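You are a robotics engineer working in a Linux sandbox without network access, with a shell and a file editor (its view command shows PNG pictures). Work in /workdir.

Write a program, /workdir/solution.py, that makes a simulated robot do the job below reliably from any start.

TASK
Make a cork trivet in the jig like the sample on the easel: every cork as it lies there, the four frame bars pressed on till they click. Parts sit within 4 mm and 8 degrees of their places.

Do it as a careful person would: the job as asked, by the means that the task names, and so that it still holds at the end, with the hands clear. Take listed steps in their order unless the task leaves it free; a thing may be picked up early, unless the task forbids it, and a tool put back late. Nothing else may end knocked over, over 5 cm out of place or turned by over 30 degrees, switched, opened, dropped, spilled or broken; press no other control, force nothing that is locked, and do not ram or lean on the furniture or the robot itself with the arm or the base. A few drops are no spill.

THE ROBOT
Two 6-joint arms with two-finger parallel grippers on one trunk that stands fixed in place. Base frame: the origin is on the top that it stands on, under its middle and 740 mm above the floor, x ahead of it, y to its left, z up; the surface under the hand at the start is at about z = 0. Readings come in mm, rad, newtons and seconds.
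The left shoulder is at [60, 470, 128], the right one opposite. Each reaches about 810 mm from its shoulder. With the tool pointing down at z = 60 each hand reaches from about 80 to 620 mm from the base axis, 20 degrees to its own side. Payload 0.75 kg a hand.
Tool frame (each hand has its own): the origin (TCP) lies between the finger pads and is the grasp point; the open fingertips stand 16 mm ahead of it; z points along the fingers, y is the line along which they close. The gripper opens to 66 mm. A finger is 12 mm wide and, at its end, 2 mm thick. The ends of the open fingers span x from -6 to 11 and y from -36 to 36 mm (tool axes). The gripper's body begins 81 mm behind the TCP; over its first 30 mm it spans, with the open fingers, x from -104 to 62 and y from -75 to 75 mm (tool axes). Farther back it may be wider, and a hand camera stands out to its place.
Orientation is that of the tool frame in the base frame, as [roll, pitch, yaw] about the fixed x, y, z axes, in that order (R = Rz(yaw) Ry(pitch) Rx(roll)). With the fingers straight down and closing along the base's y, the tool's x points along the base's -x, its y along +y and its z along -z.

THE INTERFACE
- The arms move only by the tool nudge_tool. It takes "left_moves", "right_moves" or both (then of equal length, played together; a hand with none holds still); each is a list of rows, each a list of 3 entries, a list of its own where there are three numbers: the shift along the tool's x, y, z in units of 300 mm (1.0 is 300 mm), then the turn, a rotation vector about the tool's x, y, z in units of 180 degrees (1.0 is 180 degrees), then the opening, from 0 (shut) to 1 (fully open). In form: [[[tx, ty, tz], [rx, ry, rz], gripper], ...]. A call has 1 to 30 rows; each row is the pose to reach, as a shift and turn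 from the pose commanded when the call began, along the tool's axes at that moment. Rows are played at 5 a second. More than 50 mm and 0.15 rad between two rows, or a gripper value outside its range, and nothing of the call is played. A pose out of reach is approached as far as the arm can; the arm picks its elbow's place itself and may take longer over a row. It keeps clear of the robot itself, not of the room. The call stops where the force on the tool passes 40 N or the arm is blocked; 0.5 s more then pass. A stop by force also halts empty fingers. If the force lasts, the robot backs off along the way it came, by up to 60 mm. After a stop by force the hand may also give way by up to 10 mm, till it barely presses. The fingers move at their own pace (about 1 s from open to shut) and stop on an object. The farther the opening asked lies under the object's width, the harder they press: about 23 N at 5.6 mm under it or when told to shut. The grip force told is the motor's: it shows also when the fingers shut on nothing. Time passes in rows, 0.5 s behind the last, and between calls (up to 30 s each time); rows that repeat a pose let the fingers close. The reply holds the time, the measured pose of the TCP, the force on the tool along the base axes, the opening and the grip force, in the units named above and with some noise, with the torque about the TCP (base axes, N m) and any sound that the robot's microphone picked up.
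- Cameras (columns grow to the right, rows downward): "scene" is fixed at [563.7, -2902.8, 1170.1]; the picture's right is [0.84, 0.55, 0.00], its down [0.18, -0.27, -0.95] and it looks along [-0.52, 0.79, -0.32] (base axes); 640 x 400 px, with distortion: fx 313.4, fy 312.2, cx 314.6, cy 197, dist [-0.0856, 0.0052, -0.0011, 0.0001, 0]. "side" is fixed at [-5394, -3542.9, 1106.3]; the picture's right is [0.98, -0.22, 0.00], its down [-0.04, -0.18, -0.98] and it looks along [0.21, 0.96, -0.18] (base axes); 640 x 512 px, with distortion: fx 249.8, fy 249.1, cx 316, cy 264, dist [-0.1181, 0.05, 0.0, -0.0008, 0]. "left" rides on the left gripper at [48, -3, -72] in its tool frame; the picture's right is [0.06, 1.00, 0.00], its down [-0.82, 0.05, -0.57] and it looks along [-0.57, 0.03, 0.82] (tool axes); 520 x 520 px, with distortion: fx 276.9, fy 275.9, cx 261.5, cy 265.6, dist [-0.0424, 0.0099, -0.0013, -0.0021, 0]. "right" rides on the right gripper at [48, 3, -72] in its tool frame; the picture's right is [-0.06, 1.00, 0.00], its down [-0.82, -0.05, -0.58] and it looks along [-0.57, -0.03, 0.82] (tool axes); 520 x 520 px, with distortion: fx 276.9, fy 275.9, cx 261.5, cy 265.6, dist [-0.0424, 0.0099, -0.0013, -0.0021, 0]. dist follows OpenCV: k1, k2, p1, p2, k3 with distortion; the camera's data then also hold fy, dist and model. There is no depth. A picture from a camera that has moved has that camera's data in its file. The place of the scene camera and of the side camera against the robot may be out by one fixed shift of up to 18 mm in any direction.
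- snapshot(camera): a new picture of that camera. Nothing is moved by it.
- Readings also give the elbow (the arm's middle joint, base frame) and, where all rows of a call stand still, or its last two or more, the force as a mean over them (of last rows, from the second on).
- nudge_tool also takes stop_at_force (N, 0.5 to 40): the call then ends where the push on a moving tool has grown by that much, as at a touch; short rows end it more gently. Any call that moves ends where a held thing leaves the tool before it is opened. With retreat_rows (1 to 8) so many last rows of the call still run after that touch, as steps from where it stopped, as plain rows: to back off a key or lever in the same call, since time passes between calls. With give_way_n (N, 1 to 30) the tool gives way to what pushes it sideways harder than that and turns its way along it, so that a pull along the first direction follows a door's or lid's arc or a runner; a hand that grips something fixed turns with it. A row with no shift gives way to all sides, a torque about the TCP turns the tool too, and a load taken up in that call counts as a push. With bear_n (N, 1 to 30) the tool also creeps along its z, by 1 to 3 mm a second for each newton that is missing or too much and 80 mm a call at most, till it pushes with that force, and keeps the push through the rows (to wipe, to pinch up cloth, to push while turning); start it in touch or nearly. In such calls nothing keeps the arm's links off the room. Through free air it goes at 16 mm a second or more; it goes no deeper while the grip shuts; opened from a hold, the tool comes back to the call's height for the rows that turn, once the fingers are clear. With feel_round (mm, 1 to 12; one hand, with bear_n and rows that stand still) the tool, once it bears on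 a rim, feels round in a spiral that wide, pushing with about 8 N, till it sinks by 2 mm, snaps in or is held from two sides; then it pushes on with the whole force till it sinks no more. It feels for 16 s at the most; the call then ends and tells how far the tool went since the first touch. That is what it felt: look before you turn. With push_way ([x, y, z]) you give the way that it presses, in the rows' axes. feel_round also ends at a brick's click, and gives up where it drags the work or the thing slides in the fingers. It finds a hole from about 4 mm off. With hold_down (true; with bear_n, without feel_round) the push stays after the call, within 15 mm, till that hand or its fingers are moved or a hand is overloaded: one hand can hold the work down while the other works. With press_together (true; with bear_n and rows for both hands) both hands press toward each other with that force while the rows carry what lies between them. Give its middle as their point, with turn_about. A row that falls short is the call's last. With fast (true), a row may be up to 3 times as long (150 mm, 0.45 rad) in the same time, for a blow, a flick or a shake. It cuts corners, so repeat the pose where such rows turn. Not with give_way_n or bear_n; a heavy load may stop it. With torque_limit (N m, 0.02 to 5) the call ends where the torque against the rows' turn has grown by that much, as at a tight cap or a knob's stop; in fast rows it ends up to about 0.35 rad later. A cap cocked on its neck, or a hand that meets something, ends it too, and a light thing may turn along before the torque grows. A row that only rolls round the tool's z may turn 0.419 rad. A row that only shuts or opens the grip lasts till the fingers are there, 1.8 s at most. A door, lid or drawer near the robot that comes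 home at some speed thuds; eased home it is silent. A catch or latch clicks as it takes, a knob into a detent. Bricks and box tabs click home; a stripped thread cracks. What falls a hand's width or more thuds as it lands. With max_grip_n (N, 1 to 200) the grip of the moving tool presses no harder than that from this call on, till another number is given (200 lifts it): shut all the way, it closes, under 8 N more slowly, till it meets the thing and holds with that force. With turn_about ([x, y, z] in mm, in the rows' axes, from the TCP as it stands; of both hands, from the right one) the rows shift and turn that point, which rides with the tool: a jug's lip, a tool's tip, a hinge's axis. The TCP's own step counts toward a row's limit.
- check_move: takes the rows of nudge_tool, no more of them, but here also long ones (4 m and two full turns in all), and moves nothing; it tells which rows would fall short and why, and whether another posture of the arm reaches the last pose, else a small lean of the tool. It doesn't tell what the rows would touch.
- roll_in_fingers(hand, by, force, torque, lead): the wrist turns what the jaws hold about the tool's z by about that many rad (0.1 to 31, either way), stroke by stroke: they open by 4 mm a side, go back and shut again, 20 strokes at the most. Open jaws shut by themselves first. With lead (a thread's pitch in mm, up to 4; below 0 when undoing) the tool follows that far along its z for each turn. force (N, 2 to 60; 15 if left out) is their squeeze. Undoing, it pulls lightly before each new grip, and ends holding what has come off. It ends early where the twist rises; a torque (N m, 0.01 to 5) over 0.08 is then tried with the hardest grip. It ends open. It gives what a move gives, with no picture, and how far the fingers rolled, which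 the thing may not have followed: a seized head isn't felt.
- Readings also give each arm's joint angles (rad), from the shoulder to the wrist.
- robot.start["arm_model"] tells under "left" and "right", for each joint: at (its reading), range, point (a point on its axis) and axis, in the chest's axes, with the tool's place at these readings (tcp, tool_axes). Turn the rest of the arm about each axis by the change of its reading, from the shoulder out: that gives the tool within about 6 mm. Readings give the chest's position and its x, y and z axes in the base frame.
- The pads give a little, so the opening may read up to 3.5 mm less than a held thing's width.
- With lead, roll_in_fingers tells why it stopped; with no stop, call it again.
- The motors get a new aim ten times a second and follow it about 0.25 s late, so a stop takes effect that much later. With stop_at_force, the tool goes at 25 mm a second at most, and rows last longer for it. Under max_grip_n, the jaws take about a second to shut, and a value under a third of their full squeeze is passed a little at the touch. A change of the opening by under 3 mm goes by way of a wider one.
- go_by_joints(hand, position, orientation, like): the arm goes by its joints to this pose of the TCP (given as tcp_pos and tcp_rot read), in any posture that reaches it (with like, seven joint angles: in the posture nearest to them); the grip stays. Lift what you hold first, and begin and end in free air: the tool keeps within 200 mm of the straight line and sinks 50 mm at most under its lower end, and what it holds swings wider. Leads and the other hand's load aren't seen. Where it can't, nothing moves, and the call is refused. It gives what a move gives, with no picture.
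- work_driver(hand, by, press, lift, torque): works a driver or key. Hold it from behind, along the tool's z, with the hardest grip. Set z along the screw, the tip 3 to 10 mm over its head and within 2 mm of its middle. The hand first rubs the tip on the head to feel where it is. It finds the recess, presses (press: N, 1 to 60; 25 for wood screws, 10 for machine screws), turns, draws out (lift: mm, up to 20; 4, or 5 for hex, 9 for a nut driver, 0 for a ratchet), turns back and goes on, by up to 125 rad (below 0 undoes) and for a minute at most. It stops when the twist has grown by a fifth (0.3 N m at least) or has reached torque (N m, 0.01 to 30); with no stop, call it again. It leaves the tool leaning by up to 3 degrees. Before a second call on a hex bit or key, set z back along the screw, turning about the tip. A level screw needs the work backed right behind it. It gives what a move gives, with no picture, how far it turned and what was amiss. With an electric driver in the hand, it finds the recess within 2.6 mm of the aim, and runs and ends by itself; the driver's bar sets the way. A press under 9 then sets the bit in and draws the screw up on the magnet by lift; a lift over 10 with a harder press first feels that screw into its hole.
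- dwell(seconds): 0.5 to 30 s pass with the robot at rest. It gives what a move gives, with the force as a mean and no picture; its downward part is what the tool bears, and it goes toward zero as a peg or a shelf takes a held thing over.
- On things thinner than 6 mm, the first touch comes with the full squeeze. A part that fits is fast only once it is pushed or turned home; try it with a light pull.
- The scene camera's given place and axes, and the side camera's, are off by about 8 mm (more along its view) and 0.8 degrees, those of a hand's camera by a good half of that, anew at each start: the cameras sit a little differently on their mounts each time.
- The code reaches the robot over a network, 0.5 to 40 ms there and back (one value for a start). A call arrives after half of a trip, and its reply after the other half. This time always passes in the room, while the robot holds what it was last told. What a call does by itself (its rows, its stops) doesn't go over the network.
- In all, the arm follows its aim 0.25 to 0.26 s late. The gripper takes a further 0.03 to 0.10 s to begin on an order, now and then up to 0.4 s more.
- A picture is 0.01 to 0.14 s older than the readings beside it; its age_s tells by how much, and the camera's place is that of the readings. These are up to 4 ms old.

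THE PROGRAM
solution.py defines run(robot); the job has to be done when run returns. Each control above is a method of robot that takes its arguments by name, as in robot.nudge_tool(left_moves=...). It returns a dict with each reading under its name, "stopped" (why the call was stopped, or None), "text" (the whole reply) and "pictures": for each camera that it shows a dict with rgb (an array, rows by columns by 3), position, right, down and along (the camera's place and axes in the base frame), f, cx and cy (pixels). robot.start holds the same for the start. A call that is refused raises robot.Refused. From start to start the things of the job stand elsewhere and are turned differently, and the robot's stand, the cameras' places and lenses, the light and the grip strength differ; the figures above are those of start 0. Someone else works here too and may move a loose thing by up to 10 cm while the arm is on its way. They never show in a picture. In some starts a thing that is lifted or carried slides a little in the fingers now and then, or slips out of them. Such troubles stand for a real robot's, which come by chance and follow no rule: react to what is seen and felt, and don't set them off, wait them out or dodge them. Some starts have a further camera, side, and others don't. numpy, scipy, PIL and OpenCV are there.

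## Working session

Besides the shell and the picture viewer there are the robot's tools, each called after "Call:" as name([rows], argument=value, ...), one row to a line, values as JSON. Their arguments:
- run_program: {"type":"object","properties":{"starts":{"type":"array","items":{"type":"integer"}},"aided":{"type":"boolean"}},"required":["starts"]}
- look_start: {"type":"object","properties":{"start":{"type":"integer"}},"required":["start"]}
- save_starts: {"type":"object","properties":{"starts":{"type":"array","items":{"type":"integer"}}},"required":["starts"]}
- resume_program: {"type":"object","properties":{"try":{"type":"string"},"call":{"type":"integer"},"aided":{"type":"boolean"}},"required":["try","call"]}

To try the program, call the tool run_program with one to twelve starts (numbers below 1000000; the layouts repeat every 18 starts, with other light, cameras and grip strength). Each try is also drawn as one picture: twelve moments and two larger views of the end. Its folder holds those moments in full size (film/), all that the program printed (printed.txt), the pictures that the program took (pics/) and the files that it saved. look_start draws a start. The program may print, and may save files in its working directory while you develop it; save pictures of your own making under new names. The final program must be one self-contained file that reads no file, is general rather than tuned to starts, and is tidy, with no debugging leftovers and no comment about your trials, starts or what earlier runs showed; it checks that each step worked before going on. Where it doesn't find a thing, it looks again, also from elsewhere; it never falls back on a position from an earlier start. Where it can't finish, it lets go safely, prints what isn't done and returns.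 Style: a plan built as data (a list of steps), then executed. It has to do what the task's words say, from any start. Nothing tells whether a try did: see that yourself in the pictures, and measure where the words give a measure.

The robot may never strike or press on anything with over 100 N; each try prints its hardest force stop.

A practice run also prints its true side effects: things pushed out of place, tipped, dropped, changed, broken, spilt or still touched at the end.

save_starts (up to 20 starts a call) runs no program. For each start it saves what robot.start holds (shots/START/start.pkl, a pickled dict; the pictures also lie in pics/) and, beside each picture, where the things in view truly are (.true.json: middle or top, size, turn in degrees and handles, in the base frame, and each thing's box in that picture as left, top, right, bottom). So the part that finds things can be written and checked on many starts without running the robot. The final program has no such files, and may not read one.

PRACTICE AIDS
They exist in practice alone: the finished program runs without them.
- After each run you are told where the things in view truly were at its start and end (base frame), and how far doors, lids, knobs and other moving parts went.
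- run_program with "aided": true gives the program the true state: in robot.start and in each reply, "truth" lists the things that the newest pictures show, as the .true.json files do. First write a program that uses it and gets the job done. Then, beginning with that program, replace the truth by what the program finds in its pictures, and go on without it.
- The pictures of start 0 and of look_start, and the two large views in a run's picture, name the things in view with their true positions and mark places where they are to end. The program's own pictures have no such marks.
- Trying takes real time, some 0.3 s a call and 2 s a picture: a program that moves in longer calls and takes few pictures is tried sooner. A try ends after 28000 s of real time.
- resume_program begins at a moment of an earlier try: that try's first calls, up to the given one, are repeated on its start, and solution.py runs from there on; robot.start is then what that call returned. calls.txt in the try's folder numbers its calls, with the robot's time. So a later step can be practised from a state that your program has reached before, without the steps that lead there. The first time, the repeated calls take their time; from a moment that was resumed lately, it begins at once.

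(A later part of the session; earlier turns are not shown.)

```bash
cd /workdir; cat src/p8_plans.py; cat src/p7s_strays.py
```

```text
# ---------------------------------------------------------------------------- choosing grips

HOVER = 48.0
TILTS = (0, 0.15, -0.15, 0.3, -0.3, 0.45, -0.45, 0.6, -0.6)
LEANS = (0, 0.12, -0.12, 0.24, -0.24, 0.36, -0.36)
STEEP_LEANS = (0.41, -0.41, 0.46, -0.46)
HALF_TURNS = (np.eye(4), turn(z=np.pi))
# A bar is held near its top and off its middle, where a cork's round side leaves room for a finger.
BAR_GRIP = shift(-30, 0, -0.5)
TIPPING = 0.83                          # leant this far, a bar that lay on its side falls flat
AWKWARD, CRAMPED = 2.0, 20.0            # efforts: one that is worth a detour, and one for a last resort


@dataclass
class Move:
    """How one arm takes a part to a goal."""
    cost: float
    arm: Arm
    part: Part
    grip: np.ndarray                    # the fingertips' pose on the part as it lies
    held: np.ndarray                    # the part's pose in the fingers once they are shut
    goal: np.ndarray
    final: bool

    @property
    def taking(self):
        return self.part.pose @ self.grip


def alike(kind, pose, turns):
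    """The poses in which a part looks the same as in this one."""
    rolls = TILTS if kind in CORKS else (0,)
    return [pose @ spin @ turn(y=roll) for spin in turns for roll in rolls]


def ways_to_lie(kind, pose):
    return alike(kind, pose, [turn(z=k * np.pi / 6) for k in range(12)] if kind == "gold" else HALF_TURNS)


def ways_to_sit(kind, pose):
    return alike(kind, pose, QUARTERS if kind == "gold" else HALF_TURNS if kind in CORKS else HALF_TURNS[:1])


@cache
def grips(kind):
    """The fingertips' poses in a part's frame.

    A bar has four sets: in the second the camera sees only a part of it, and the last two, by
    its end, only serve to fetch it nearer.
    """
    if kind in CORKS:
        return [DOWN @ shift(z=1)]
    by_end = shift(14 - HALF_SIZE[kind][0], 0, -0.5)
    places = [shift(z=4)] if kind == "gold" else [place @ half for place in (BAR_GRIP, by_end) for half in HALF_TURNS]
    return [place @ DOWN @ turn(y=tilt) for place in places for tilt in TILTS]


def fingertips(hand, opening):
    return apply(hand, box_points([-5, 5], [-opening / 2 - 2, opening / 2 + 2], [0]))


def angle_between(a, b):
    return norm(to_twist(inverse(a) @ b)[3:])


class Planner:
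    """Finds the arm and the grip for a move, and a spot to stop at where one move will not do.

    Ways to take or to put a part are dicts: for an arm and the number of a grip, they give
    the least effort and the hand's pose that has it.
    """

    def __init__(self, room, things):
        self.room, self.things = room, things
        self.failures = []              # the arms and poses at which something went wrong

    def effort(self, arm, pose, opening, floor=TALLEST_PART):
        """How awkward it is to come down on this pose of the hand; infinite where it cannot be done."""
        room = self.room.room_at(arm, pose, 0.02, opening, floor)
        if room > 0:
            room = min(room, self.room.room_at(arm, raised(pose, HOVER), 0.02))
        if room <= 0:
            return np.inf
        q = arm.joints_for(pose)
        failures = sum(arm is other and norm((pose - failed)[:2, 3]) < 20 and angle_between(pose, failed) < 0.25
                       for other, failed in self.failures)
        tightness = max(0, 1 - room / 25) + (room <= 6) * (CRAMPED + 0.2 * (6 - room))
        return 4 * (1 + pose[2, 2]) + tightness + 1.5 * max(0, 1 - q[2]) + 0.03 * abs(q[5]) + 0.7 * failures

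    def effort_to_take(self, arm, part, hand):
        """The effort of a pose at which the open fingers must also miss the table and the other parts."""
        hand = raised(hand, max(0, HALF_SIZE[part.kind][2] - part.place[2]))    # the arm's errors can make it seem sunk
        fingers = fingertips(hand, part.opening)
        effort = self.effort(arm, hand, part.opening) if fingers[:, 2].min() > 1 else np.inf
        if np.isfinite(effort):
            depths = [(other.place[2] + HALF_SIZE[other.kind][2] - fingers[:, 2]) * other.covers(fingers, 1)
                      for other in self.things() if other is not part and norm(other.place - hand[:3, 3]) < 110]
            effort += 0.4 * np.max(depths, initial=0)
        return effort

    def takes(self, part, keys, leans=LEANS, most=CRAMPED):
        """The ways to take a part. Where the hand must lean sideways, the pads square the part up."""
        ways, holds = {}, grips(part.kind)
        for (arm, k), lean in itertools.product(keys, leans):
            if ways.get((arm, k), [most])[0] > 0.5 + 3 * abs(lean):
                for pose in ways_to_lie(part.kind, part.pose):
                    hand = pose @ holds[k] @ turn(x=lean)
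                    hand = raised(hand, np.clip(2 - fingertips(hand, part.opening)[:, 2].min(), 0, 3))
                    effort = self.effort_to_take(arm, part, hand) + 3 * abs(lean)
                    if effort < ways.get((arm, k), [most])[0]:
                        ways[arm, k] = effort, hand
        return ways

    def puts(self, kind, poses, keys):
        """The ways to put a part down in one of these poses."""
        ways, holds = {}, grips(kind)
        for (arm, k), pose in itertools.product(keys, poses):
            effort = self.effort(arm, pose @ holds[k], Part(kind, pose).opening) + 0.6 * (k // len(TILTS))
            if effort < ways.get((arm, k), [CRAMPED])[0]:
                ways[arm, k] = effort, pose @ holds[k]
        return ways

    @staticmethod
    def join(part, takes, puts, final):
        """The best move from these ways to take and to put, or None."""
        moves = []
        for arm, k in [key for key in takes if key in puts]:
            (to_take, taking), (to_put, putting), held = takes[arm, k], puts[arm, k], inverse(grips(part.kind)[k])
            cost = to_take + to_put * (1.5 if final else 1)
            moves.append(Move(cost, arm, part, inverse(part.pose) @ taking, held, putting @ held, final))
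        return min(moves, key=lambda move: move.cost, default=None)

    def first_move(self, part, goal, free_spots):
        """The move that takes a part to its goal or, failing that, to a spot from which it can get there."""
        kind = part.kind
        keys = list(itertools.product(self.room.arms, range(len(grips(kind)))))
        puts = self.puts(kind, ways_to_sit(kind, goal), [key for key in keys if key[1] < 2 * len(TILTS)])
        move = None if part.rough else self.join(part, self.takes(part, puts, LEANS[:3]), puts, True)
        if move is not None and move.cost < AWKWARD:
            return move
        takes = self.takes(part, keys) or self.takes(part, keys, LEANS + STEEP_LEANS, np.inf)

        def awkwardness(spot):
            reach = [min(abs(norm(arm.shoulder[:2] - spot[:2, 3]) - 420) for arm, _ in ways) for ways in (takes, puts)]
            return 3 * max(reach) + norm(spot[:2, 3] - part.place[:2]) + norm(spot[:2, 3] - goal[:2, 3])

        options = [] if move is None else [(move.cost - 1.0, move)]
        for spot in sorted(free_spots(kind), key=awkwardness)[:400] if takes and puts else []:
            there = Part(kind, spot)
            onward = self.join(there, self.takes(there, puts, [0]), puts, True)
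            first = onward and self.join(part, takes, self.puts(kind, alike(kind, spot, HALF_TURNS), takes), False)
            if first:
                options.append((first.cost + onward.cost, first))
            if len(options) >= 8:
                break
        return min(options, key=lambda option: option[0], default=(0, None))[1]

    def nearest_spot(self, arm, spots):
        """The nearest of these spots at which the arm can lay down its load as it holds it."""
        for spot in sorted(spots, key=lambda spot: norm((spot - arm.pose)[:2, 3])):
            for pose in alike(arm.load.kind, spot, HALF_TURNS):
                if self.effort(arm, pose @ inverse(arm.load.pose), FULL_OPENING) < AWKWARD:
                    return pose
        raise Trouble("there is no room to lay the part down")

    def tipping_spot(self, arm, spots):
        """The nearest pose at these spots in which the arm can stand its bar on an edge, or None."""
        for spot in sorted(spots, key=lambda spot: norm((spot - arm.pose)[:2, 3]))[:600]:
            for half, lean in itertools.product(HALF_TURNS, (TIPPING, -TIPPING)):
                pose = raised(spot, 3) @ half @ turn(x=lean)
                hand = pose @ inverse(arm.load.pose)
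                body = apply(hand, BODY_POINTS)
                if self.effort(arm, hand, arm.load.opening, 8) < AWKWARD + 1.5 and not any(
                        other.covers(body[body[:, 2] < TALLEST_PART + 5], 30).any() for other in self.things()):
                    return pose
        return None

    def pressing(self, point, active):
        """The arm and the pose with which to press on a point."""
        poses = [hand_pose(point, k * np.pi / 6, tilt) for k in range(12) for tilt in TILTS[:5]]
        costs = {(arm, k): self.effort(arm, pose, 0) + (0.1 * angle_between(arm.pose, pose) if arm is active else 1)
                 for arm in self.room.arms for k, pose in enumerate(poses)}
        arm, k = min(costs, key=costs.get)
        if np.isinf(costs[arm, k]):
            raise Trouble("neither arm can press there")
        return arm, poses[k]


# ---------------------------------------------------------------------------- parts that have fallen

def stray_pattern(kind, z):
    """How a cork with its middle at this height looks from above, whatever lies round it."""
    if kind == "gold":
        return [(1, "gold", (z + 11,), ring(0, 10))]
    body, rings = strips((0, 7), (0, 13)), strips((0, 5), (CORK_RING - 0.5, CORK_RING + 0.5))
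    return [(0.5, kind, (z + 11,), body), (0.7, "dark", (z + 11,), rings), (-0.7, "dark", (z + 11,), body)]


def find_stray_cork(view, kind, known):
    """A cork of this kind in a view, at any height, that is not among the known parts; or None."""
    hits = [Part(kind, raised(pose, z), score, True) for z in range(int(HALF_SIZE[kind][2]), 46, 5)
            for score, pose in view.search(stray_pattern(kind, z), yaws_to_try(kind), LIKELY)]
    for hit in sorted(hits, key=lambda hit: -hit.score)[:40]:
        if any(other.kind == kind and norm(other.place - hit.place) < 10 for other in known):
            continue
        poses = [pose for picture in view.pictures if (pose := measure_lying(picture, hit, ((0, 0),))) is not None]
        for a, b in itertools.combinations(poses, 2):
            if norm((a - b)[:3, 3]) < 4 and all(norm(other.place - a[:3, 3]) > 10 for other in known):
                return Part(kind, a, astray=True)
    return None


def bar_layers(picture, seen):
    """For each pixel: its brightness, its hue, how brown it is and whether it may be used."""
    red, green, blue = np.moveaxis(picture.rgb + 5, -1, 0)
    g, b = green / red, blue / green
    brown = np.clip(np.min([0.82 - g, g - 0.42, 0.97 - b, b - 0.45], axis=0) / 0.07, 0, 1)
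    return np.dstack([np.log(red), np.log(g ** 3 * b), brown, seen]).astype(np.float32)


def bar_likeness(layers, half, guesses, strictness):
    """How well pictures bear out bars at rows of x, y, z, yaw and pitch, however rolled.

    Seven stretches of each are marked for being evenly brown and standing out on both sides,
    and its two ends for standing out. The stricter the marking, the more the worst mark counts.
    """
    def step(a, b):
        return np.minimum(np.abs(a - b)[..., :2].sum(-1) / 0.35, 1)

    middle, yaw, pitch = guesses[:, :3], guesses[:, 3], guesses[:, 4]
    axis = np.c_[np.cos(yaw) * np.cos(pitch), np.sin(yaw) * np.cos(pitch), np.sin(pitch)]
    stations = np.r_[-half - 7, 1 - half, np.linspace(7 - half, half - 7, 7), half - 1, half + 7]
    along, across = np.meshgrid(stations / half, np.array([-14, -11, -7, -4, 4, 7, 11, 14]) / 14, indexing="ij")
    corners = list(itertools.product((-1, 1), repeat=2))
    blend = np.stack([(1 + a * along) * (1 + b * across) / 4 for a, b in corners], -1).astype(np.float32)
    total = weights = 0
    for picture, layer in layers:
        side = unit(np.cross(axis, picture.pose[:3, 3] - middle))
        pixels = picture.project(np.stack([middle + a * half * axis + b * 14 * side for a, b in corners], 1))
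        patch = sample(layer, blend @ pixels[:, None].astype(np.float32))
        body, spine = patch[:, 2:-2], patch[:, :, 3:5]
        sides = np.minimum(*(step(flank[:, :, :2], flank[:, :, 2:4]).mean(-1) for flank in (body, body[:, :, ::-1])))
        uneven = step(spine[:, 2:-2], spine[:, np.r_[3:9, 7]]).mean(-1)
        ends = step(spine[:, [0, -1]], spine[:, [2, -3]]).mean(-1) * spine[..., 2][:, [1, -2]].mean(-1)
        seen = spine[..., 3].min(-1)[:, np.r_[2:9, 0, 10]]
        total = total + seen * np.c_[body[:, :, 2:6, 2].mean(-1) * (0.3 + 0.7 * sides) - 0.25 * uneven, ends]
        weights = weights + seen
    wary, trusting = ((total + unseen * np.maximum(2 - weights, 0)) / np.maximum(weights, 2) for unseen in (0.4, 0.7))
    return (1 - strictness) * wary.mean(1) + strictness * trusting.min(1)


def find_stray_bar(view, kind, known):
    """A bar of this kind in a view, lying in any way, that is not among the known parts; or None.

    Random guesses are marked, and the best are varied by less and less.
    """
    half, dice = HALF_SIZE[kind][0], np.random.default_rng(len(known))
    layers = [(picture, bar_layers(picture, seen)) for picture, seen in zip(view.pictures, view.seen)]

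    def scores(rows, strictness):
        rows[:, 2] = np.maximum(rows[:, 2], 8)
        rows[:, 4] = np.clip(rows[:, 4], (7 - rows[:, 2]) / half, (rows[:, 2] - 7) / half)
        taken = sum(other.covers(rows[:, :3], 3) & (np.abs(wrap(rows[:, 3] - yaw_of(other.pose), np.pi)) < 0.15)
                    for other in known if other.kind in BARS)
        batches = np.array_split(rows, len(rows) // 2000 + 1)
        return np.concatenate([bar_likeness(layers, half, batch, strictness) for batch in batches]) - taken

    def scatter(rows, spread, count):
        rows = np.repeat(rows[:, None], count, axis=1)
        along, across, up, yaw, pitch = np.moveaxis(dice.normal(size=rows.shape) * [16, 4, 6, 0.07, 0.12], -1, 0)
        way = (along + 1j * across) * np.exp(1j * rows[..., 3])
        rows[:, 1:] += spread * np.stack([way.real, way.imag, up + along * rows[..., 4], yaw, pitch], -1)[:, 1:]
        return rows

    low, high = [*view.places[0, 0, :2], -4, 0, -0.5], [*view.places[-1, -1, :2], 44, np.pi, 0.5]
    guesses = dice.uniform(low, high, (100000, 5))
    marks = scores(guesses, 0)
    for count, spread in ((1000, 1), (500, 0.8), (250, 0.6), (120, 0.45), (60, 0.3), (30, 0.2), (20, 0.15)):
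        tries = scatter(guesses[np.argsort(-marks)[:count]], spread, 20)
        marks = scores(tries.reshape(-1, 5), 0.4 * (spread < 0.5)).reshape(count, 20)
        guesses, marks = tries[np.arange(count), marks.argmax(1)], marks.max(1)
    cloud = scatter(guesses[[marks.argmax()]], 0.5, 4000)[0]
    weights = np.exp(40 * scores(cloud, 0))
    x, y, z, yaw, pitch = weights @ cloud / weights.sum()
    LOG("  stray bar", kind, marks.max(), np.array([x, y, z, yaw, pitch]))  # dev
    return Part(kind, planar(x, y, yaw, z) @ turn(y=-pitch), marks.max(), True) if marks.max() > 0.74 else None
```

```bash
cd /workdir; sed -n 269,287p runs/038_start1066/log.txt | cut -c1-170; sed -n 341,358p runs/038_start1066/log.txt | cut -c1-170;  sed -n '1692,$p' runs/038_start1066/log.txt | grep -vE "sits|measure (pale|red|gold)" | awk '/audit/{print; next} /board/{n++; if (n<=3) print; next} {n=0; print}' | cut -c1-170 | head -190
```

```text
[322 433s] STEP standing the gold-capped cork gold
[322 433s]   move left 0.02 True [182.    23.24  13.5 ] 0.90
[324 436s]   measure gold 1 [ 1.  1. nan nan nan nan] [-1.07  0.45  0.79 -0.   -0.   -0.  ]
[325 437s]     settle 0 [-0.72  0.46 -0.56]
[326 437s]   measure gold 1 [ 1.  1. nan nan nan nan] [ 0.11  0.47 -1.39  0.    0.    0.  ]
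[327 439s]     settle 0 [-0.07 -0.91  2.05]
[328 440s]   gripped 23.70 [ 0.29 -1.24  1.43]
[331 443s]   measure gold 1 [0.95 1.    nan  nan  nan  nan] [-3.55  0.03  2.67 -0.   -0.   -0.  ]
[331 443s]   board 108 0 [-0.68 -0.63 -0.72 -0.    0.    0.  ] [16.38 15.04]
[332 445s]     settle 0 [ 0.36 -0.55  1.73]
[333 445s]   measure gold 1 [1.   0.94  nan  nan  nan  nan] [-0.38  0.15  0.59  0.   -0.   -0.  ]
[333 445s]   board 88 0 [ 0.25 -0.29  0.27 -0.   -0.   -0.  ] [17.63 16.53]
[334 446s]     settle 0 [-0.01 -0.22  0.26]
[335 448s]   down [ 0.48 -1.7  10.81] 3 32.48
[335 448s] TROUBLE the cork does not go down into its place
[338 451s]   measure gold 1 [ 1.  1. nan nan nan nan] [-0.04 -0.09 -0.04 -0.   -0.    0.  ]
[339 453s]     settle 0 [-1.39  0.65 -1.57]
[351 470s]   board 149 0 [-0.22 -0.51  0.25 -0.01 -0.   -0.  ] [10.5  13.68]
[351 470s]   measure red 3 [ nan  nan  nan  nan 0.54 0.79] [ 0.03 -0.1   0.11 -0.    0.    0.  ]
[351 470s] STEP standing the gold-capped cork gold
[351 470s]   move left 0.07 True [324.  176.   13.5] 1.00
[353 476s]   measure gold 1 [ 1.  1. nan nan nan nan] [ 0.38 -0.6  -0.39 -0.   -0.    0.  ]
[354 477s]     settle 0 [-0.88  0.79 -0.39]
[355 477s]   measure gold 1 [0.96 1.    nan  nan  nan  nan] [ 0.28 -0.4  -0.76 -0.    0.    0.  ]
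[356 479s]     settle 0 [-0.08 -0.21  0.79]
[357 481s]   gripped 23.50 [-0.29  0.61 -0.25]
[360 485s]   measure gold 1 [ 1.  1. nan nan nan nan] [-2.48  0.02  3.48 -0.   -0.   -0.  ]
[360 485s]   board 101 0 [-2.44 -0.99 -0.55 -0.   -0.    0.  ] [16.33 15.68]
[361 487s]     settle 0 [ 0.03  0.13 -1.63]
[362 487s]   measure gold 1 [1.   0.95  nan  nan  nan  nan] [-0.38  0.    0.76 -0.   -0.   -0.  ]
[362 487s]   board 78 0 [-0.17 -0.3  -0.33 -0.    0.    0.  ] [17.1  17.59]
[363 488s]     settle 0 [ 0.01 -0.3  -0.04]
[364 489s]   down [2.99 0.38 5.74] 3 26.02
[369 494s]   board 101 0 [-2.43 -0.82 -0.43 -0.   -0.    0.  ] [16.34 15.15]
[369 494s]   measure gold 1 [0.92 0.71  nan  nan  nan  nan] [-0.97 -2.58  1.04  0.    0.   -0.  ]
[369 494s]   sits standing the gold-capped cork [-0.97 -2.58  1.04  0.    0.   -0.  ]
[369 494s] STEP checking the corks None
[943 2155s] STEP setting the left bar on its pegs short
[943 2155s]   move right 0.01 False [ 533.   -264.76    8.  ] 0.87
[945 2163s]   measure short 1 [ 1.  1. nan  1.  1.  1.] [-0.51 -0.36 -2.09  0.    0.    0.01]
[946 2165s]     settle 0 [-0.25  0.35 -0.55]
[947 2165s]   measure short 1 [ 1.  1. nan  1.  1.  1.] [-0.03  0.07  0.09  0.    0.   -0.  ]
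[948 2167s]     settle 0 [ 0.34 -1.34  0.06]
[949 2168s]     settle 1 [-0.18 -0.68 -0.36]
[950 2170s]   gripped 16.90 [-0.58 -0.92 -0.89]
[952 2171s]   measure short 1 [0.93 0.95  nan 1.   0.92 1.  ] [ 1.02 -0.03  0.79  0.   -0.    0.  ]
[954 2175s]   measure short 18 [0.95 1.    nan 1.   0.83 0.79] [ 0.2  -0.02 -0.36  0.   -0.    0.  ]
[955 2177s]     settle 0 [-0.27  0.08  1.03]
[960 2183s]   move left 0.05 True [156.   8.   8.] 1.00
[963 2192s]   measure short 2 [1.   1.   1.    nan 0.96 0.71] [ 1.69  0.06 -1.03  0.   -0.    0.01]
[964 2193s]     settle 0 [-1.02  3.5  -2.51]
[965 2194s]     settle 1 [0.71 0.35 0.7 ]
[966 2194s]   measure short 1 [1.   1.   1.    nan 0.96 0.96] [-0.06  0.02  0.1   0.   -0.    0.  ]
[967 2196s]     settle 0 [1.05 0.85 1.37]
[968 2197s]     settle 1 [ 0.3  -0.27  0.27]
[969 2198s]   gripped 17.10 [-0.03 -0.71  0.43]
[971 2200s]   measure short 1 [1.   1.    nan 1.   0.92 1.  ] [-2.74 -0.19  2.64 -0.   -0.01 -0.01]
[974 2204s]   measure short 1 [0.9  1.    nan 1.   1.   0.88] [-0.54  0.03  0.68  0.    0.01  0.  ]
[974 2204s]   board 63 0 [-1.55  1.03 -1.23 -0.    0.    0.  ] [19.23  9.47]
[976 2207s]     settle 0 [ 1.42 -0.59 -0.94]
[977 2208s]     settle 1 [-0.29  0.08 -1.11]
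[978 2208s]   measure short 1 [0.93 1.    nan 1.   1.   1.  ] [-0.24  0.03  0.52 -0.    0.    0.  ]
[978 2208s]   board 36 0 [-0.44  0.49  0.01  0.   -0.    0.  ] [20.08  7.35]
[979 2209s]     settle 0 [0.45 0.85 1.01]
[980 2210s]     settle 1 [ 0.03 -0.49  0.79]
[983 2222s]   measure short 1 [0.93 1.    nan 1.   0.96 1.  ] [-0.46  0.08  0.69 -0.    0.    0.  ]
[983 2222s]   bar at 1.30 [ 0.47 -0.22  9.88 -0.   -0.   -0.  ] 9.89
[988 2226s]   board 56 40 [-0.9   1.36 -1.05 -0.    0.    0.  ] [17.4  12.69]
[988 2226s] STEP setting the right bar on its pegs short
[988 2226s]   move right 0.14 True [ 446.   -402.76    8.  ] 0.95
[991 2232s]   measure short 1 [ 1.  1.  1. nan  1.  1.] [ 0.54  0.61 -0.93 -0.    0.   -0.02]
[992 2234s]     settle 0 [-0.26  0.89 -1.2 ]
[993 2234s]   measure short 1 [ 1.  1.  1. nan  1.  1.] [ 0.42 -0.11  0.01 -0.    0.    0.  ]
[994 2236s]     settle 0 [-0.31 -0.55 -0.97]
[995 2238s]   gripped 16.70 [-0.4  -0.54 -1.04]
[997 2239s]   measure short 1 [ 1.  1. nan  1.  1.  1.] [ 0.6   0.05  0.26  0.   -0.    0.  ]
[1001 2248s]   measure short 1 [0.97 0.85  nan 1.   0.96 1.  ] [ 0.12 -0.   -0.03  0.    0.   -0.  ]
[1001 2248s]   board 69 14 [ 1.1  -0.15  0.98  0.   -0.    0.  ] [18.42 12.22]
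[1003 2251s]     settle 0 [ 0.37 -1.16  1.28]
[1004 2251s]   measure short 1 [0.9  0.98  nan 1.   0.92 1.  ] [ 0.31 -0.02 -0.23  0.   -0.   -0.  ]
[1004 2251s]   board 34 0 [-0.74 -0.66 -0.01  0.   -0.    0.  ] [17.86  7.11]
[1005 2252s]     settle 0 [0.87 0.35 1.72]
[1006 2253s]     settle 1 [0.07 1.05 1.42]
[1007 2254s]     settle 2 [0.05 0.65 0.82]
[1010 2266s]   measure short 10 [0.97 0.95 1.   1.   0.75 1.  ] [-0.42  0.43  7.99 -0.01 -0.2   0.  ]
[1010 2266s]   bar at 1.30 [-2.97 -1.23 22.06 -0.02 -0.19 -0.01] 28.77
[1013 2278s]   measure short 10 [0.95 0.95 0.92 1.   0.79 1.  ] [ 0.16 -0.14  8.   -0.   -0.28  0.  ]
[1013 2278s]   bar at 2.00 [-2.47 -1.13 21.78 -0.01 -0.27  0.01] 31.24
[1016 2280s]   measure short 1 [0.88 0.97 1.   1.   1.   1.  ] [ 0.23 -0.02  0.46 -0.    0.01  0.  ]
[1016 2280s]   board 58 13 [ 0.2   0.46  1.1   0.   -0.   -0.  ] [17.89 12.03]
[1018 2284s]     settle 0 [-1.27 -0.48 -1.  ]
[1019 2284s]   measure short 1 [0.77 0.97 1.   1.   0.83 1.  ] [-0.15 -0.11 -0.38 -0.01 -0.01 -0.  ]
[1019 2284s]   board 38 0 [-1.64 -0.17 -0.64  0.   -0.    0.  ] [10.54  1.01]
[1020 2285s]     settle 0 [ 0.53 -0.29 -0.37]
[1023 2297s]   measure short 1 [0.87 1.   0.92 1.   0.92 0.88] [-0.18 -0.06 -0.43 -0.   -0.01  0.  ]
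[1023 2297s]   bar at 1.30 [-0.4   0.67  8.17  0.    0.   -0.  ] 8.24
[1028 2301s]   board 88 40 [-0.2   0.04 -0.34 -0.   -0.   -0.01] [15.33 12.21]
[1028 2301s] STEP setting the far bar on its pegs long
[1028 2301s]   move left 0.91 True [515.   374.24   8.  ] 0.95
[1032 2312s]   measure long 1 [1.   1.   1.    nan 1.   0.88] [-1.14 -0.01 -2.89  0.   -0.    0.02]
[1033 2314s]     settle 0 [-1.72 -0.68  0.53]
[1034 2314s]     settle 1 [ 0.43 -0.98  0.41]
[1035 2314s]   measure long 1 [ 1.  1.  1. nan  1.  1.] [-0.39  0.01  0.1   0.    0.   -0.  ]
[1036 2316s]     settle 0 [-0.9 -1.1 -0.8]
[1037 2317s]     settle 1 [-0.55 -0.32 -1.53]
[1038 2319s]   gripped 17.00 [ 0.87 -0.38 -0.48]
[1040 2320s]   measure long 1 [1.   1.    nan 1.   0.96 0.92] [-3.36 -0.08  3.37  0.   -0.01 -0.01]
[1043 2325s]   measure long 18 [0.89 0.94  nan 1.   0.75 0.88] [-0.3  -0.02  0.27 -0.    0.    0.  ]
[1043 2325s]   board 63 2 [-1.33 -2.68 -0.22  0.    0.   -0.  ] [11.49 18.74]
[1045 2328s]     settle 0 [-0.65  0.18 -0.87]
[1046 2328s]   measure long 18 [0.94 1.    nan 1.   0.71 0.88] [-0.09  0.01  0.06 -0.    0.    0.  ]
[1046 2328s]   board 20 3 [-0.    0.12  0.13 -0.   -0.    0.  ] [ 0.   19.17]
[1047 2329s]     settle 0 [-0.04 -1.03  1.53]
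[1048 2330s]     settle 1 [-1.23  0.49 -0.28]
[1049 2331s]     settle 2 [ 0.51 -1.64 -0.15]
[1050 2332s]     settle 3 [0.5  0.44 0.26]
[1053 2344s]   measure long 1 [0.91 1.    nan 1.   0.79 1.  ] [-0.36  0.14  0.42 -0.    0.01  0.01]
[1053 2344s]   bar at 1.30 [ 1.61  1.6  16.93  0.01 -0.    0.01] 17.10
[1056 2355s]   measure long 4 [0.83 1.    nan 1.   0.79 1.  ] [ 0.33  0.01 -0.57 -0.    0.01 -0.  ]
[1056 2355s]   bar at 2.00 [ 2.19  1.95 16.78  0.01 -0.   -0.  ] 17.05
[1059 2358s]   measure long 1 [0.98 1.    nan 1.   0.71 1.  ] [-0.14 -0.04  0.2   0.    0.    0.  ]
[1059 2358s]   board 63 2 [-0.96 -1.82  0.06  0.    0.    0.  ] [11.38 19.62]
[1061 2360s]     settle 0 [-0.89  1.19 -0.99]
[1062 2361s]     settle 1 [ 0.2  -0.24 -1.13]
[1063 2361s]   measure long 1 [0.96 1.    nan 1.   0.67 1.  ] [-0.27 -0.04  0.35 -0.    0.    0.  ]
[1063 2361s]   board 20 3 [ 0.   -0.9  -0.06  0.    0.    0.  ] [ 0.   18.93]
[1064 2363s]     settle 0 [-0.52 -0.35  2.02]
[1065 2364s]     settle 1 [-0.16  1.38 -2.52]
[1066 2365s]     settle 2 [ 0.19 -1.21  1.74]
[1067 2366s]     settle 3 [ 1.6   0.53 -2.41]
[1068 2366s]     settle 4 [-0.06  0.81 -1.17]
[1071 2378s]   measure long 1 [0.87 1.    nan 1.   0.71 1.  ] [-0.39 -0.06  0.27 -0.01  0.01  0.  ]
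[1071 2378s]   bar at 1.30 [ 1.6   1.55 16.52  0.01 -0.01  0.01] 17.24
[1074 2390s]   measure long 1 [0.78 1.    nan 1.   0.83 1.  ] [-0.23  0.    0.02 -0.01  0.01  0.  ]
[1074 2390s]   bar at 2.00 [ 2.81  2.33 16.83  0.01 -0.01  0.01] 17.55
[1077 2392s]   measure long 18 [0.96 0.98  nan 1.   0.62 1.  ] [-0.31 -0.04  0.09 -0.    0.01  0.  ]
[1077 2392s]   board 54 2 [-0.93 -1.45 -0.03 -0.   -0.   -0.  ] [13.35 15.73]
[1079 2395s]     settle 0 [ 0.76 -0.54 -1.03]
[1080 2395s]   measure long 1 [0.96 1.    nan 1.   0.71 1.  ] [-0.32  0.    0.14 -0.    0.01  0.  ]
[1080 2395s]   board 20 3 [ 0.   -0.43  0.16 -0.   -0.    0.  ] [ 0.02 18.91]
[1081 2396s]     settle 0 [-0.14  0.32  0.2 ]
[1084 2408s]   measure long 4 [0.81 1.    nan 1.   0.67 1.  ] [-0.27  0.01 -0.16 -0.    0.01  0.  ]
[1084 2408s]   bar at 1.30 [ 1.18  0.85 16.31  0.01 -0.    0.  ] 16.52
[1087 2420s]   measure long 4 [0.85 1.    nan 1.   0.58 1.  ] [-0.82 -0.14  1.08 -0.    0.03  0.  ]
[1087 2420s]   bar at 2.00 [ 2.27  2.43 17.73  0.01  0.01 -0.  ] 18.28
[1088 2421s] TROUBLE the bar does not go onto its pegs
[1091 2425s]   measure long 1 [ 1.  1. nan  1.  1.  1.] [ 0.92  0.09 -1.4  -0.   -0.01 -0.  ]
[1092 2426s]     settle 0 [ 0.    0.96 -0.11]
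[1104 2445s]   board 63 75 [ 1.08 -0.64  0.24 -0.    0.   -0.01] [10.99 14.98]
[1104 2445s]   board 63 75 [ 1.08 -0.64  0.24 -0.    0.   -0.01] [10.99 14.98]
[1104 2445s]   board 63 75 [ 1.08 -0.64  0.24 -0.    0.   -0.01] [10.99 14.98]
[1104 2445s]   audit 15 0
[1104 2445s] STEP setting the far bar on its pegs long
[1104 2445s]   move left 1.95 True [396. 272.   8.] 1.00
[1106 2452s]   measure long 2 [1.   1.    nan 1.   0.67 1.  ] [ 0.73 -0.36 -2.66  0.    0.    0.  ]
[1107 2454s]     settle 0 [-1.25  0.4  -1.72]
[1108 2454s]   measure long 1 [1.   1.    nan 1.   0.71 1.  ] [ 0.72 -0.07 -0.16 -0.    0.   -0.  ]
[1109 2456s]     settle 0 [-1.17 -0.3  -1.18]
[1110 2457s]   gripped 17.00 [-0.92 -0.35 -1.46]
[1112 2459s]   measure long 1 [0.94 1.    nan 1.   1.   1.  ] [-3.41  0.11  3.78 -0.   -0.01  0.  ]
[1115 2462s]   measure long 1 [0.91 0.94  nan 1.   0.83 1.  ] [-0.17 -0.08  0.27 -0.    0.   -0.  ]
[1115 2462s]   board 52 2 [-0.77 -1.39 -0.28 -0.   -0.   -0.  ] [12.99 16.11]
[1117 2465s]     settle 0 [-0.92  0.95 -0.68]
[1118 2465s]   measure long 1 [0.98 1.    nan 1.   0.92 1.  ] [-0.18 -0.02  0.25 -0.    0.   -0.  ]
[1118 2465s]   board 21 1 [ 0.   -0.74  0.12 -0.   -0.    0.  ] [ 0.01 17.76]
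[1119 2466s]     settle 0 [1.78 0.9  1.04]
[1120 2467s]     settle 1 [ 1.63 -0.13 -0.04]
[1121 2468s]     settle 2 [-0.55 -0.15 -0.09]
[1124 2480s]   measure long 18 [0.94 1.    nan 1.   0.71 0.92] [-0.15 -0.02  0.15 -0.    0.01 -0.  ]
[1124 2480s]   bar at 1.30 [ 1.94  2.49 16.7   0.01 -0.01  0.  ] 17.35
[1127 2492s]   measure long 18 [0.93 1.    nan 1.   0.67 0.92] [-0.27 -0.03  0.19 -0.    0.01  0.  ]
[1127 2492s]   bar at 2.00 [ 1.47  2.17 16.72  0.01 -0.01  0.01] 17.50
[1130 2494s]   measure long 18 [0.96 1.    nan 1.   0.71 0.88] [-0.21 -0.07  0.21 -0.    0.01  0.  ]
[1130 2494s]   board 56 1 [-1.   -1.42 -0.16 -0.   -0.   -0.  ] [13.12 15.93]
[1132 2497s]     settle 0 [-0.76  1.21 -1.05]
[1133 2497s]   measure long 4 [0.96 1.    nan 1.   0.75 0.92] [-0.13 -0.02  0.04 -0.    0.01 -0.  ]
[1133 2497s]   board 21 1 [ 0.   -0.16  0.11 -0.   -0.    0.  ] [ 0.01 18.45]
[1134 2498s]     settle 0 [-0.51  0.53  0.54]
[1137 2510s]   measure long 1 [0.78 1.    nan 1.   0.83 0.96] [-0.19 -0.04  0.12 -0.    0.01 -0.  ]
[1137 2510s]   bar at 1.30 [ 1.57  1.6  16.33  0.01 -0.01  0.  ] 16.97
[1140 2522s]   measure long 18 [0.87 1.    nan 1.   0.58 1.  ] [-0.73 -0.1   0.89 -0.    0.02  0.  ]
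[1140 2522s]   bar at 2.00 [ 2.13  2.85 16.57  0.01 -0.01  0.01] 17.33
[1143 2524s]   measure long 18 [0.94 0.98  nan 1.   0.67 0.88] [-0.22 -0.1   0.23 -0.    0.01 -0.  ]
[1143 2524s]   board 57 2 [-0.77 -1.45  0.1  -0.   -0.    0.  ] [13.09 15.24]
[1145 2527s]     settle 0 [ 0.64 -0.97 -0.75]
[1146 2527s]   measure long 1 [0.96 1.    nan 1.   0.88 0.92] [-0.3  -0.06  0.27 -0.    0.01 -0.  ]
[1146 2527s]   board 20 3 [ 0.   -0.25  0.15 -0.   -0.    0.  ] [ 0.01 18.78]
[1147 2529s]     settle 0 [-0.76  0.27 -0.17]
[1148 2530s]     settle 1 [-1.19  0.16 -0.37]
[1149 2530s]     settle 2 [-0.8   0.27 -0.37]
[1152 2542s]   measure long 18 [0.87 1.    nan 1.   0.58 1.  ] [-0.33 -0.07  0.61  0.    0.01 -0.  ]
[1152 2542s]   bar at 1.30 [ 2.51  1.42 15.94  0.01 -0.01  0.  ] 16.55
[1155 2554s]   measure long 1 [0.96 1.    nan 1.   0.79 1.  ] [-0.29 -0.03  0.34 -0.    0.01 -0.  ]
[1155 2554s]   bar at 2.00 [ 2.67  3.57 16.07  0.01 -0.01  0.  ] 16.79
[1156 2556s] TROUBLE the bar does not go onto its pegs
[1160 2566s]   measure long 1 [1.   1.    nan 1.   1.   0.92] [-0.35 -0.1   0.39 -0.    0.01 -0.  ]
[1161 2567s]     settle 0 [ 1.59 -0.24  0.82]
[1173 2587s]   board 67 72 [ 0.52 -0.47  0.56 -0.01  0.   -0.01] [10.1  14.77]
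[1173 2587s]   board 67 72 [ 0.52 -0.47  0.56 -0.01  0.   -0.01] [10.1  14.77]
[1173 2587s]   board 67 72 [ 0.52 -0.47  0.56 -0.01  0.   -0.01] [10.1  14.77]
[1173 2587s]   audit 15 0
[1173 2587s] STEP setting the far bar on its pegs long
[1173 2587s]   move left 1.99 True [396. 272.   8.] 1.00
[1175 2591s]   measure long 5 [1.   1.   0.   1.   0.   0.54] [-2.57  1.34 -3.03  0.    0.    0.  ]
[1175 2591s]   noted l(394,298)55
[1175 2591s]   move left 2.03 True [149.   335.24   8.  ] 0.96
[1177 2598s]   measure long 1 [ 1.  1. nan  1.  1.  1.] [ 3.52 -0.73 -4.31  0.    0.    0.  ]
[1178 2600s]     settle 0 [0.27 0.19 1.45]
[1179 2600s]   measure long 1 [ 1.  1. nan  1.  1.  1.] [ 0.56  0.05  0.33  0.    0.   -0.  ]
[1180 2602s]     settle 0 [-2.03 -0.28 -0.65]
[1181 2603s]     settle 1 [-1.03 -0.65 -0.52]
[1182 2604s]   gripped 17.00 [-0.7  -1.66  0.76]
[1184 2606s]   measure long 1 [1.   1.    nan 1.   0.92 1.  ] [-0.96 -0.16  2.65  0.   -0.   -0.01]
[1188 2616s]   measure long 1 [0.78 0.73  nan 0.   1.   1.  ] [-0.89  0.03  0.52 -0.    0.    0.  ]
[1188 2616s]   board 50 0 [-1.71  0.69  0.54 -0.    0.   -0.  ] [14.58 12.78]
[1190 2618s]     settle 0 [ 0.22  0.29 -1.14]
[1191 2618s]   measure long 1 [0.9 1.  nan 0.  1.  1. ] [-0.81  0.09  0.43  0.    0.    0.  ]
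[1191 2618s]   board 11 0 [ 0.2  -0.13  0.1  -0.    0.   -0.  ] [ 1.73 14.66]
[1192 2620s]     settle 0 [-1.47 -0.55 -0.64]
[1193 2621s]     settle 1 [-0.63  0.12 -0.64]
[1196 2632s]   measure long 1 [0.76 1.    nan 0.83 0.88 1.  ] [-0.82  0.03  0.43 -0.    0.    0.  ]
[1196 2632s]   bar at 1.30 [ 0.1   0.37 10.94 -0.   -0.   -0.  ] 10.96
[1201 2637s]   board 8 68 [ 0.1  -0.47  1.21 -0.   -0.   -0.  ] [13.79  3.35]
[1203 2641s]   board 0 83 [ 2.39  0.15  0.75 -0.   -0.   -0.  ] [13.42 12.69]
[1205 2644s]   board 18 64 [ 1.59 -0.81  1.87 -0.    0.   -0.  ] [14.8  6.3]
[1208 2651s] TROUBLE the part is not seen sitting in its place
[1212 2658s]   noted 
```

```bash
cd /workdir; sed -n 60,180p src/p3_pictures.py; sed -n 1,110p src/p2_arm.py
```

```text
    def fingers(self):
        """A mask of the two wedges that the fingers take up."""
        mask = np.zeros(self.rgb.shape[:2], np.uint8)
        for near, far, outer, inner in finger_corners(self.opening):
            a, b, c, d = self.pixels(apply(inverse(self.arm.mount()), [near + 30 * outer, near, far, far + 30 * inner]))
            corners = [b + 900 * unit(a - b), b, c, c + 900 * unit(d - c)]
            cv2.fillConvexPoly(mask, np.array(corners, np.int32), 1)
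        return mask

    @property
    def pose(self):
        return self.arm.camera_at(self.q)

    def pixels(self, points):
        """Where points of the camera's frame show; far outside if they are not before it."""
        depth = np.maximum(points[..., 2], 1e-3)
        x, y = points[..., 0] / depth, points[..., 1] / depth
        k1, k2, p1, p2, k3 = self.distortion
        r2 = np.minimum(x * x + y * y, 3.0)
        scale = 1 + r2 * (k1 + r2 * (k2 + r2 * k3))
        bent = np.stack([x * scale + 2 * p1 * x * y + p2 * (r2 + 2 * x * x),
                         y * scale + 2 * p2 * x * y + p1 * (r2 + 2 * y * y)], -1)
        return np.where(r2[..., None] < 3.0, bent * self.focal + self.middle, -1000.0)

    def project(self, points):
        return self.pixels(apply(inverse(self.pose), points))


def sample(image, pixels, outside=0.0):
    """The image's values at an array of pixels of any shape."""
    flat = np.reshape(pixels, (-1, 2)).astype(np.float32)
    padded = np.resize(flat, (len(flat) // 1024 + 1, 1024, 2))
    values = cv2.remap(np.asarray(image, np.float32), padded, None, cv2.INTER_LINEAR, borderValue=(outside,) * 4)
    return values.reshape((-1,) + image.shape[2:])[:len(flat)].reshape(pixels.shape[:-1] + image.shape[2:])


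def edge(start, end, outward, kind=0, spacing=3.0):
    """Rows of point, tangent, outward direction and kind along a straight edge."""
    start, end = np.array(start, float), np.array(end, float)
    count = max(2, int(norm(end - start) / spacing))
    points = start + (np.arange(count)[:, None] + 0.5) / count * (end - start)
    return np.c_[points, np.tile(np.r_[unit(end - start), outward, kind], (count, 1))]


def moved_edges(pose, edges):
    rotation = pose[:3, :3].T
    return np.c_[apply(pose, edges[:, :3]), edges[:, 3:6] @ rotation, edges[:, 6:9] @ rotation, edges[:, 9]]


@dataclass
class Fit:
    """The pose of a thing in a camera's frame, and how well the picture bears it out."""
    pose: np.ndarray
    information: np.ndarray
    kinds: np.ndarray
    matched: np.ndarray
    visible: np.ndarray

    def count(self, *kinds):
        return int(self.matched[np.isin(self.kinds, kinds)].sum())

    def share(self, *kinds):
        """How much of these edges was found, of what is in view (a third of them at the least)."""
        chosen = np.isin(self.kinds, kinds)
        return self.count(*kinds) / max(self.visible[chosen].sum(), chosen.sum() / 3)


def find_edges(picture, edges, judge, radius, clear):
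    """Searches across each model edge (camera frame) for the step in colour that judge likes.

    judge(inside, outside, step, kinds) gives the strength of the step and where it may count;
    clear is a mask of where the thing is not hidden.
    """
    points = edges[:, :3]
    centre = picture.pixels(points)
    along = unit(picture.pixels(points + 0.1 * edges[:, 3:6]) - centre)
    across = np.c_[-along[:, 1], along[:, 0]]
    across *= np.sign(np.sum((picture.pixels(points + 0.1 * edges[:, 6:9]) - centre) * across, 1))[:, None]
    offsets = np.arange(-radius - 3.5, radius + 3.6, 0.5)
    profile = sample(picture.rgb, centre[:, None] + across[:, None] * offsets[:, None], np.nan)
    inside, outside = profile[:, 1:-11] + 1, profile[:, 11:-1] + 1
    strength, allowed = judge(inside, outside, profile[:, 8:-4] - profile[:, 4:-8], edges[:, 9:])
    strength = np.nan_to_num(strength)
    before, here, after = strength[:, :-2], strength[:, 1:-1], strength[:, 2:]
    offsets = offsets[7:-7]
    score = here * allowed[:, 1:-1] * (here >= before) * (here >= after) * (1 - 0.5 * (offsets / radius) ** 2)
    best = np.arange(len(edges)), score.argmax(1)
    fraction = (before - after)[best] / np.minimum((before - 2 * here + after)[best], -1e-6)
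    found = centre + across * (offsets[best[1]] + 0.25 * np.clip(fraction, -1, 1))[:, None]
    visible = sample(clear, centre) > 0.5
    return found, across, (score[best] > 0) & visible, visible


def fit_edges(picture, guess, outline, judge, doubt, radii, clear=None):
    """Moves a thing from its guessed pose (camera frame) until its outline lies on the picture's.

    outline(eye) gives the edges as seen from a point of the thing's frame; doubt is how far off
    the guess may be, along and about the thing's axes.
    """
    move, clear = np.zeros(6), 1 - picture.fingers if clear is None else clear
    for radius in radii:
        pose = guess @ from_twist(move)
        edges = outline(inverse(pose)[:3, 3])
        found, across, usable, visible = find_edges(picture, moved_edges(pose, edges), judge, radius, clear)

        def misses(v):
            shown = picture.pixels(apply(guess @ from_twist(v), edges[:, :3]))
            return np.sum((shown - found) * across, 1) * usable

        steps = np.diag([1e-2] * 3 + [1e-4] * 3)
        slopes = np.array([(misses(move + s) - misses(move)) / s.sum() for s in steps]).T
        for scale in max(radius / 6, 0.4) * np.array([2, 1.4, 1, 1, 1]):
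            miss = misses(move)
            weight = 1 / (scale ** 2 + miss ** 2) / 4
            information = slopes.T @ (slopes * weight[:, None])
            prior = 1 / np.square(doubt)
            move = move - np.linalg.solve(information + np.diag(prior), slopes.T @ (weight * miss) + prior * move)
    matched = usable & (np.abs(misses(move)) < 1.0)
    return Fit(guess @ from_twist(move), information, edges[:, 9], matched, visible)


# ---------------------------------------------------------------------------- the arms

UPPER_ARM, ELBOW_BEND, FOREARM, HAND = 305.9, 0.1974, 300.0, 199.3
JOINT_LOW = np.array([-2.9, -1.7, 0.68, -1.4, 0.25, -2.95])   # the elbow keeps off full stretch
JOINT_HIGH = np.array([2.9, 1.17, 2.9, 1.4, 2.14, 2.95])
LONGEST_REACH, FULL_OPENING = 586.0, 66.0
TIPS = shift(3.4, 0, 16)                # the point between the fingertips, in the tool frame
DOWN = turn(y=np.pi)                    # fingers down, closing along y
CAMERA_MOUNT = {
    "left": shift(47.5, -3, -71.5) @ turn(-0.4901, -0.4613, 1.4603),
    "right": shift(47.5, 3, -71.7) @ turn(-0.4693, -0.4978, 1.5750),
}
# Expected size of an arm's errors: six joint zeros, the sag of three joints, the camera mount.
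ERROR_SIZE = np.r_[0.04, 0.03, 0.03, 0.07, 0.05, 0.08, [0.004] * 3, [4.0] * 3, [0.008] * 3]
SHOULDER_BAND_SLOPE = np.array([-57e-6, 30e-6])     # sag and friction grow with each mm of reach


class Arm:
    """One arm: its geometry, its errors as calibrated, and the friction in its joints.

    Joint angles q are as the motors read them. Poses are the true ones, of the fingertips.
    """

    def __init__(self, robot, side):
        self.robot, self.side = robot, side
        self.shoulder = np.add(robot.start["chest position"],
                               robot.start["arm_model"][side]["point"][1])
        self.outward = np.sign(self.shoulder[1])
        self.errors = np.zeros(len(ERROR_SIZE))
        self.reading = robot.start
        self.grip = 1.0
        self.load = None                # the part held, with its pose in the fingertips' frame
        self.clicks = 0                 # catches heard to take, less those heard to come undone
        self.table_colours = []
        # To move, a joint needs its command to lead it by band[0] +- band[1].
        self.band = np.array([[0, -19, -7, 0, 0, 0], [2.4, 17, 7.5, 1.5, 3.5, 3.5]]).T / 1000
        self.band_spread = np.einsum("j,ab->jab", np.array([1, 4, 3, 2, 2, 2]) ** 2 / 1e6, np.eye(2))
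        self.command = self.forward(self.q + self.lead(self.q, 0))
        self.in_step = False

    def forward(self, q):
        """The tool frame at these joint angles."""
        return (shift(*self.shoulder) @ turn(z=q[0]) @ turn(y=q[1] + ELBOW_BEND)
                @ shift(z=UPPER_ARM) @ turn(y=q[2] - ELBOW_BEND) @ shift(z=FOREARM)
                @ turn(z=q[3]) @ turn(y=q[4]) @ turn(z=q[5]) @ shift(z=HAND))

    @staticmethod
    def bend(reach, height):
        """Shoulder and elbow angles that put the wrist there."""
        cosine = (reach ** 2 + height ** 2 - UPPER_ARM ** 2 - FOREARM ** 2) / (2 * UPPER_ARM * FOREARM)
        elbow = np.arccos(np.clip(cosine, -1, 1))
        inner = np.arctan2(FOREARM * np.sin(elbow), UPPER_ARM + FOREARM * np.cos(elbow))
        return np.arctan2(reach, height) - inner - ELBOW_BEND, elbow + ELBOW_BEND

    def backward(self, tool):
        """The joint angles for this tool frame."""
        wrist = tool[:3, 3] - HAND * tool[:3, 2] - self.shoulder
        waist = np.arctan2(wrist[1], wrist[0])
        shoulder, elbow = self.bend(norm(wrist[:2]), wrist[2])
        m = (turn(z=waist) @ turn(y=shoulder + elbow)).T[:3, :3] @ tool[:3, :3]
        return np.array([waist, shoulder, elbow, np.arctan2(m[1, 2], m[0, 2]),
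                         np.arccos(np.clip(m[2, 2], -1, 1)), np.arctan2(m[2, 1], -m[2, 0])])

    @staticmethod
    def joint_error(q, errors):
        upper, fore, hand = np.sin([q[1] + ELBOW_BEND, q[1] + q[2], q[1] + q[2] + q[4]])
        sag = errors[6:9] * [2 * upper + fore, fore + 0.3 * hand, hand]
        return errors[:6] + [0, sag[0], sag[1], 0, sag[2], 0]

    def mount(self, errors=None):
        errors = self.errors if errors is None else errors
        return CAMERA_MOUNT[self.side] @ from_twist(errors[9:])

    def camera_at(self, q, errors=None):
        errors = self.errors if errors is None else errors
        return self.forward(q + self.joint_error(q, errors)) @ self.mount(errors)

    def pose_at(self, q):
        return self.forward(q + self.joint_error(q, self.errors)) @ TIPS

    def joints_for(self, pose):
        true = self.backward(pose @ inverse(TIPS))
        return true - self.joint_error(true - self.errors[:6], self.errors)

    @property
    def q(self):
        tool = shift(*self.reading[self.side + "_tcp_pos"])
        tool[:3, :3] = Rotation.from_euler("xyz", self.reading[self.side + "_tcp_rot"]).as_matrix()
        return self.backward(tool)

    @property
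    def pose(self):
        return self.pose_at(self.q)

    @property
    def opening(self):
        return self.reading[self.side + "_opening"]

    def send(self, commands):
        """Plays commanded tool frames; it is trouble if the arm stops or falls short."""
        rows, last = [], self.command
        for command in commands:
            step = to_twist(inverse(last) @ command)
            count = int(max(norm(step[:3]) / 48, norm(step[3:]) / 0.145)) + 1
            rows += [last @ from_twist(step * (k + 1) / count) for k in range(count)]
            last = command
        while rows:
            steps = np.array([to_twist(inverse(self.command) @ row) for row in rows[:30]])
            count = int(np.argmax(np.r_[norm(steps[:, 3:]) > 2.9, True]))
            moves = [[(s[:3] / 300).tolist(), (s[3:] / np.pi).tolist(), float(self.grip)]
```

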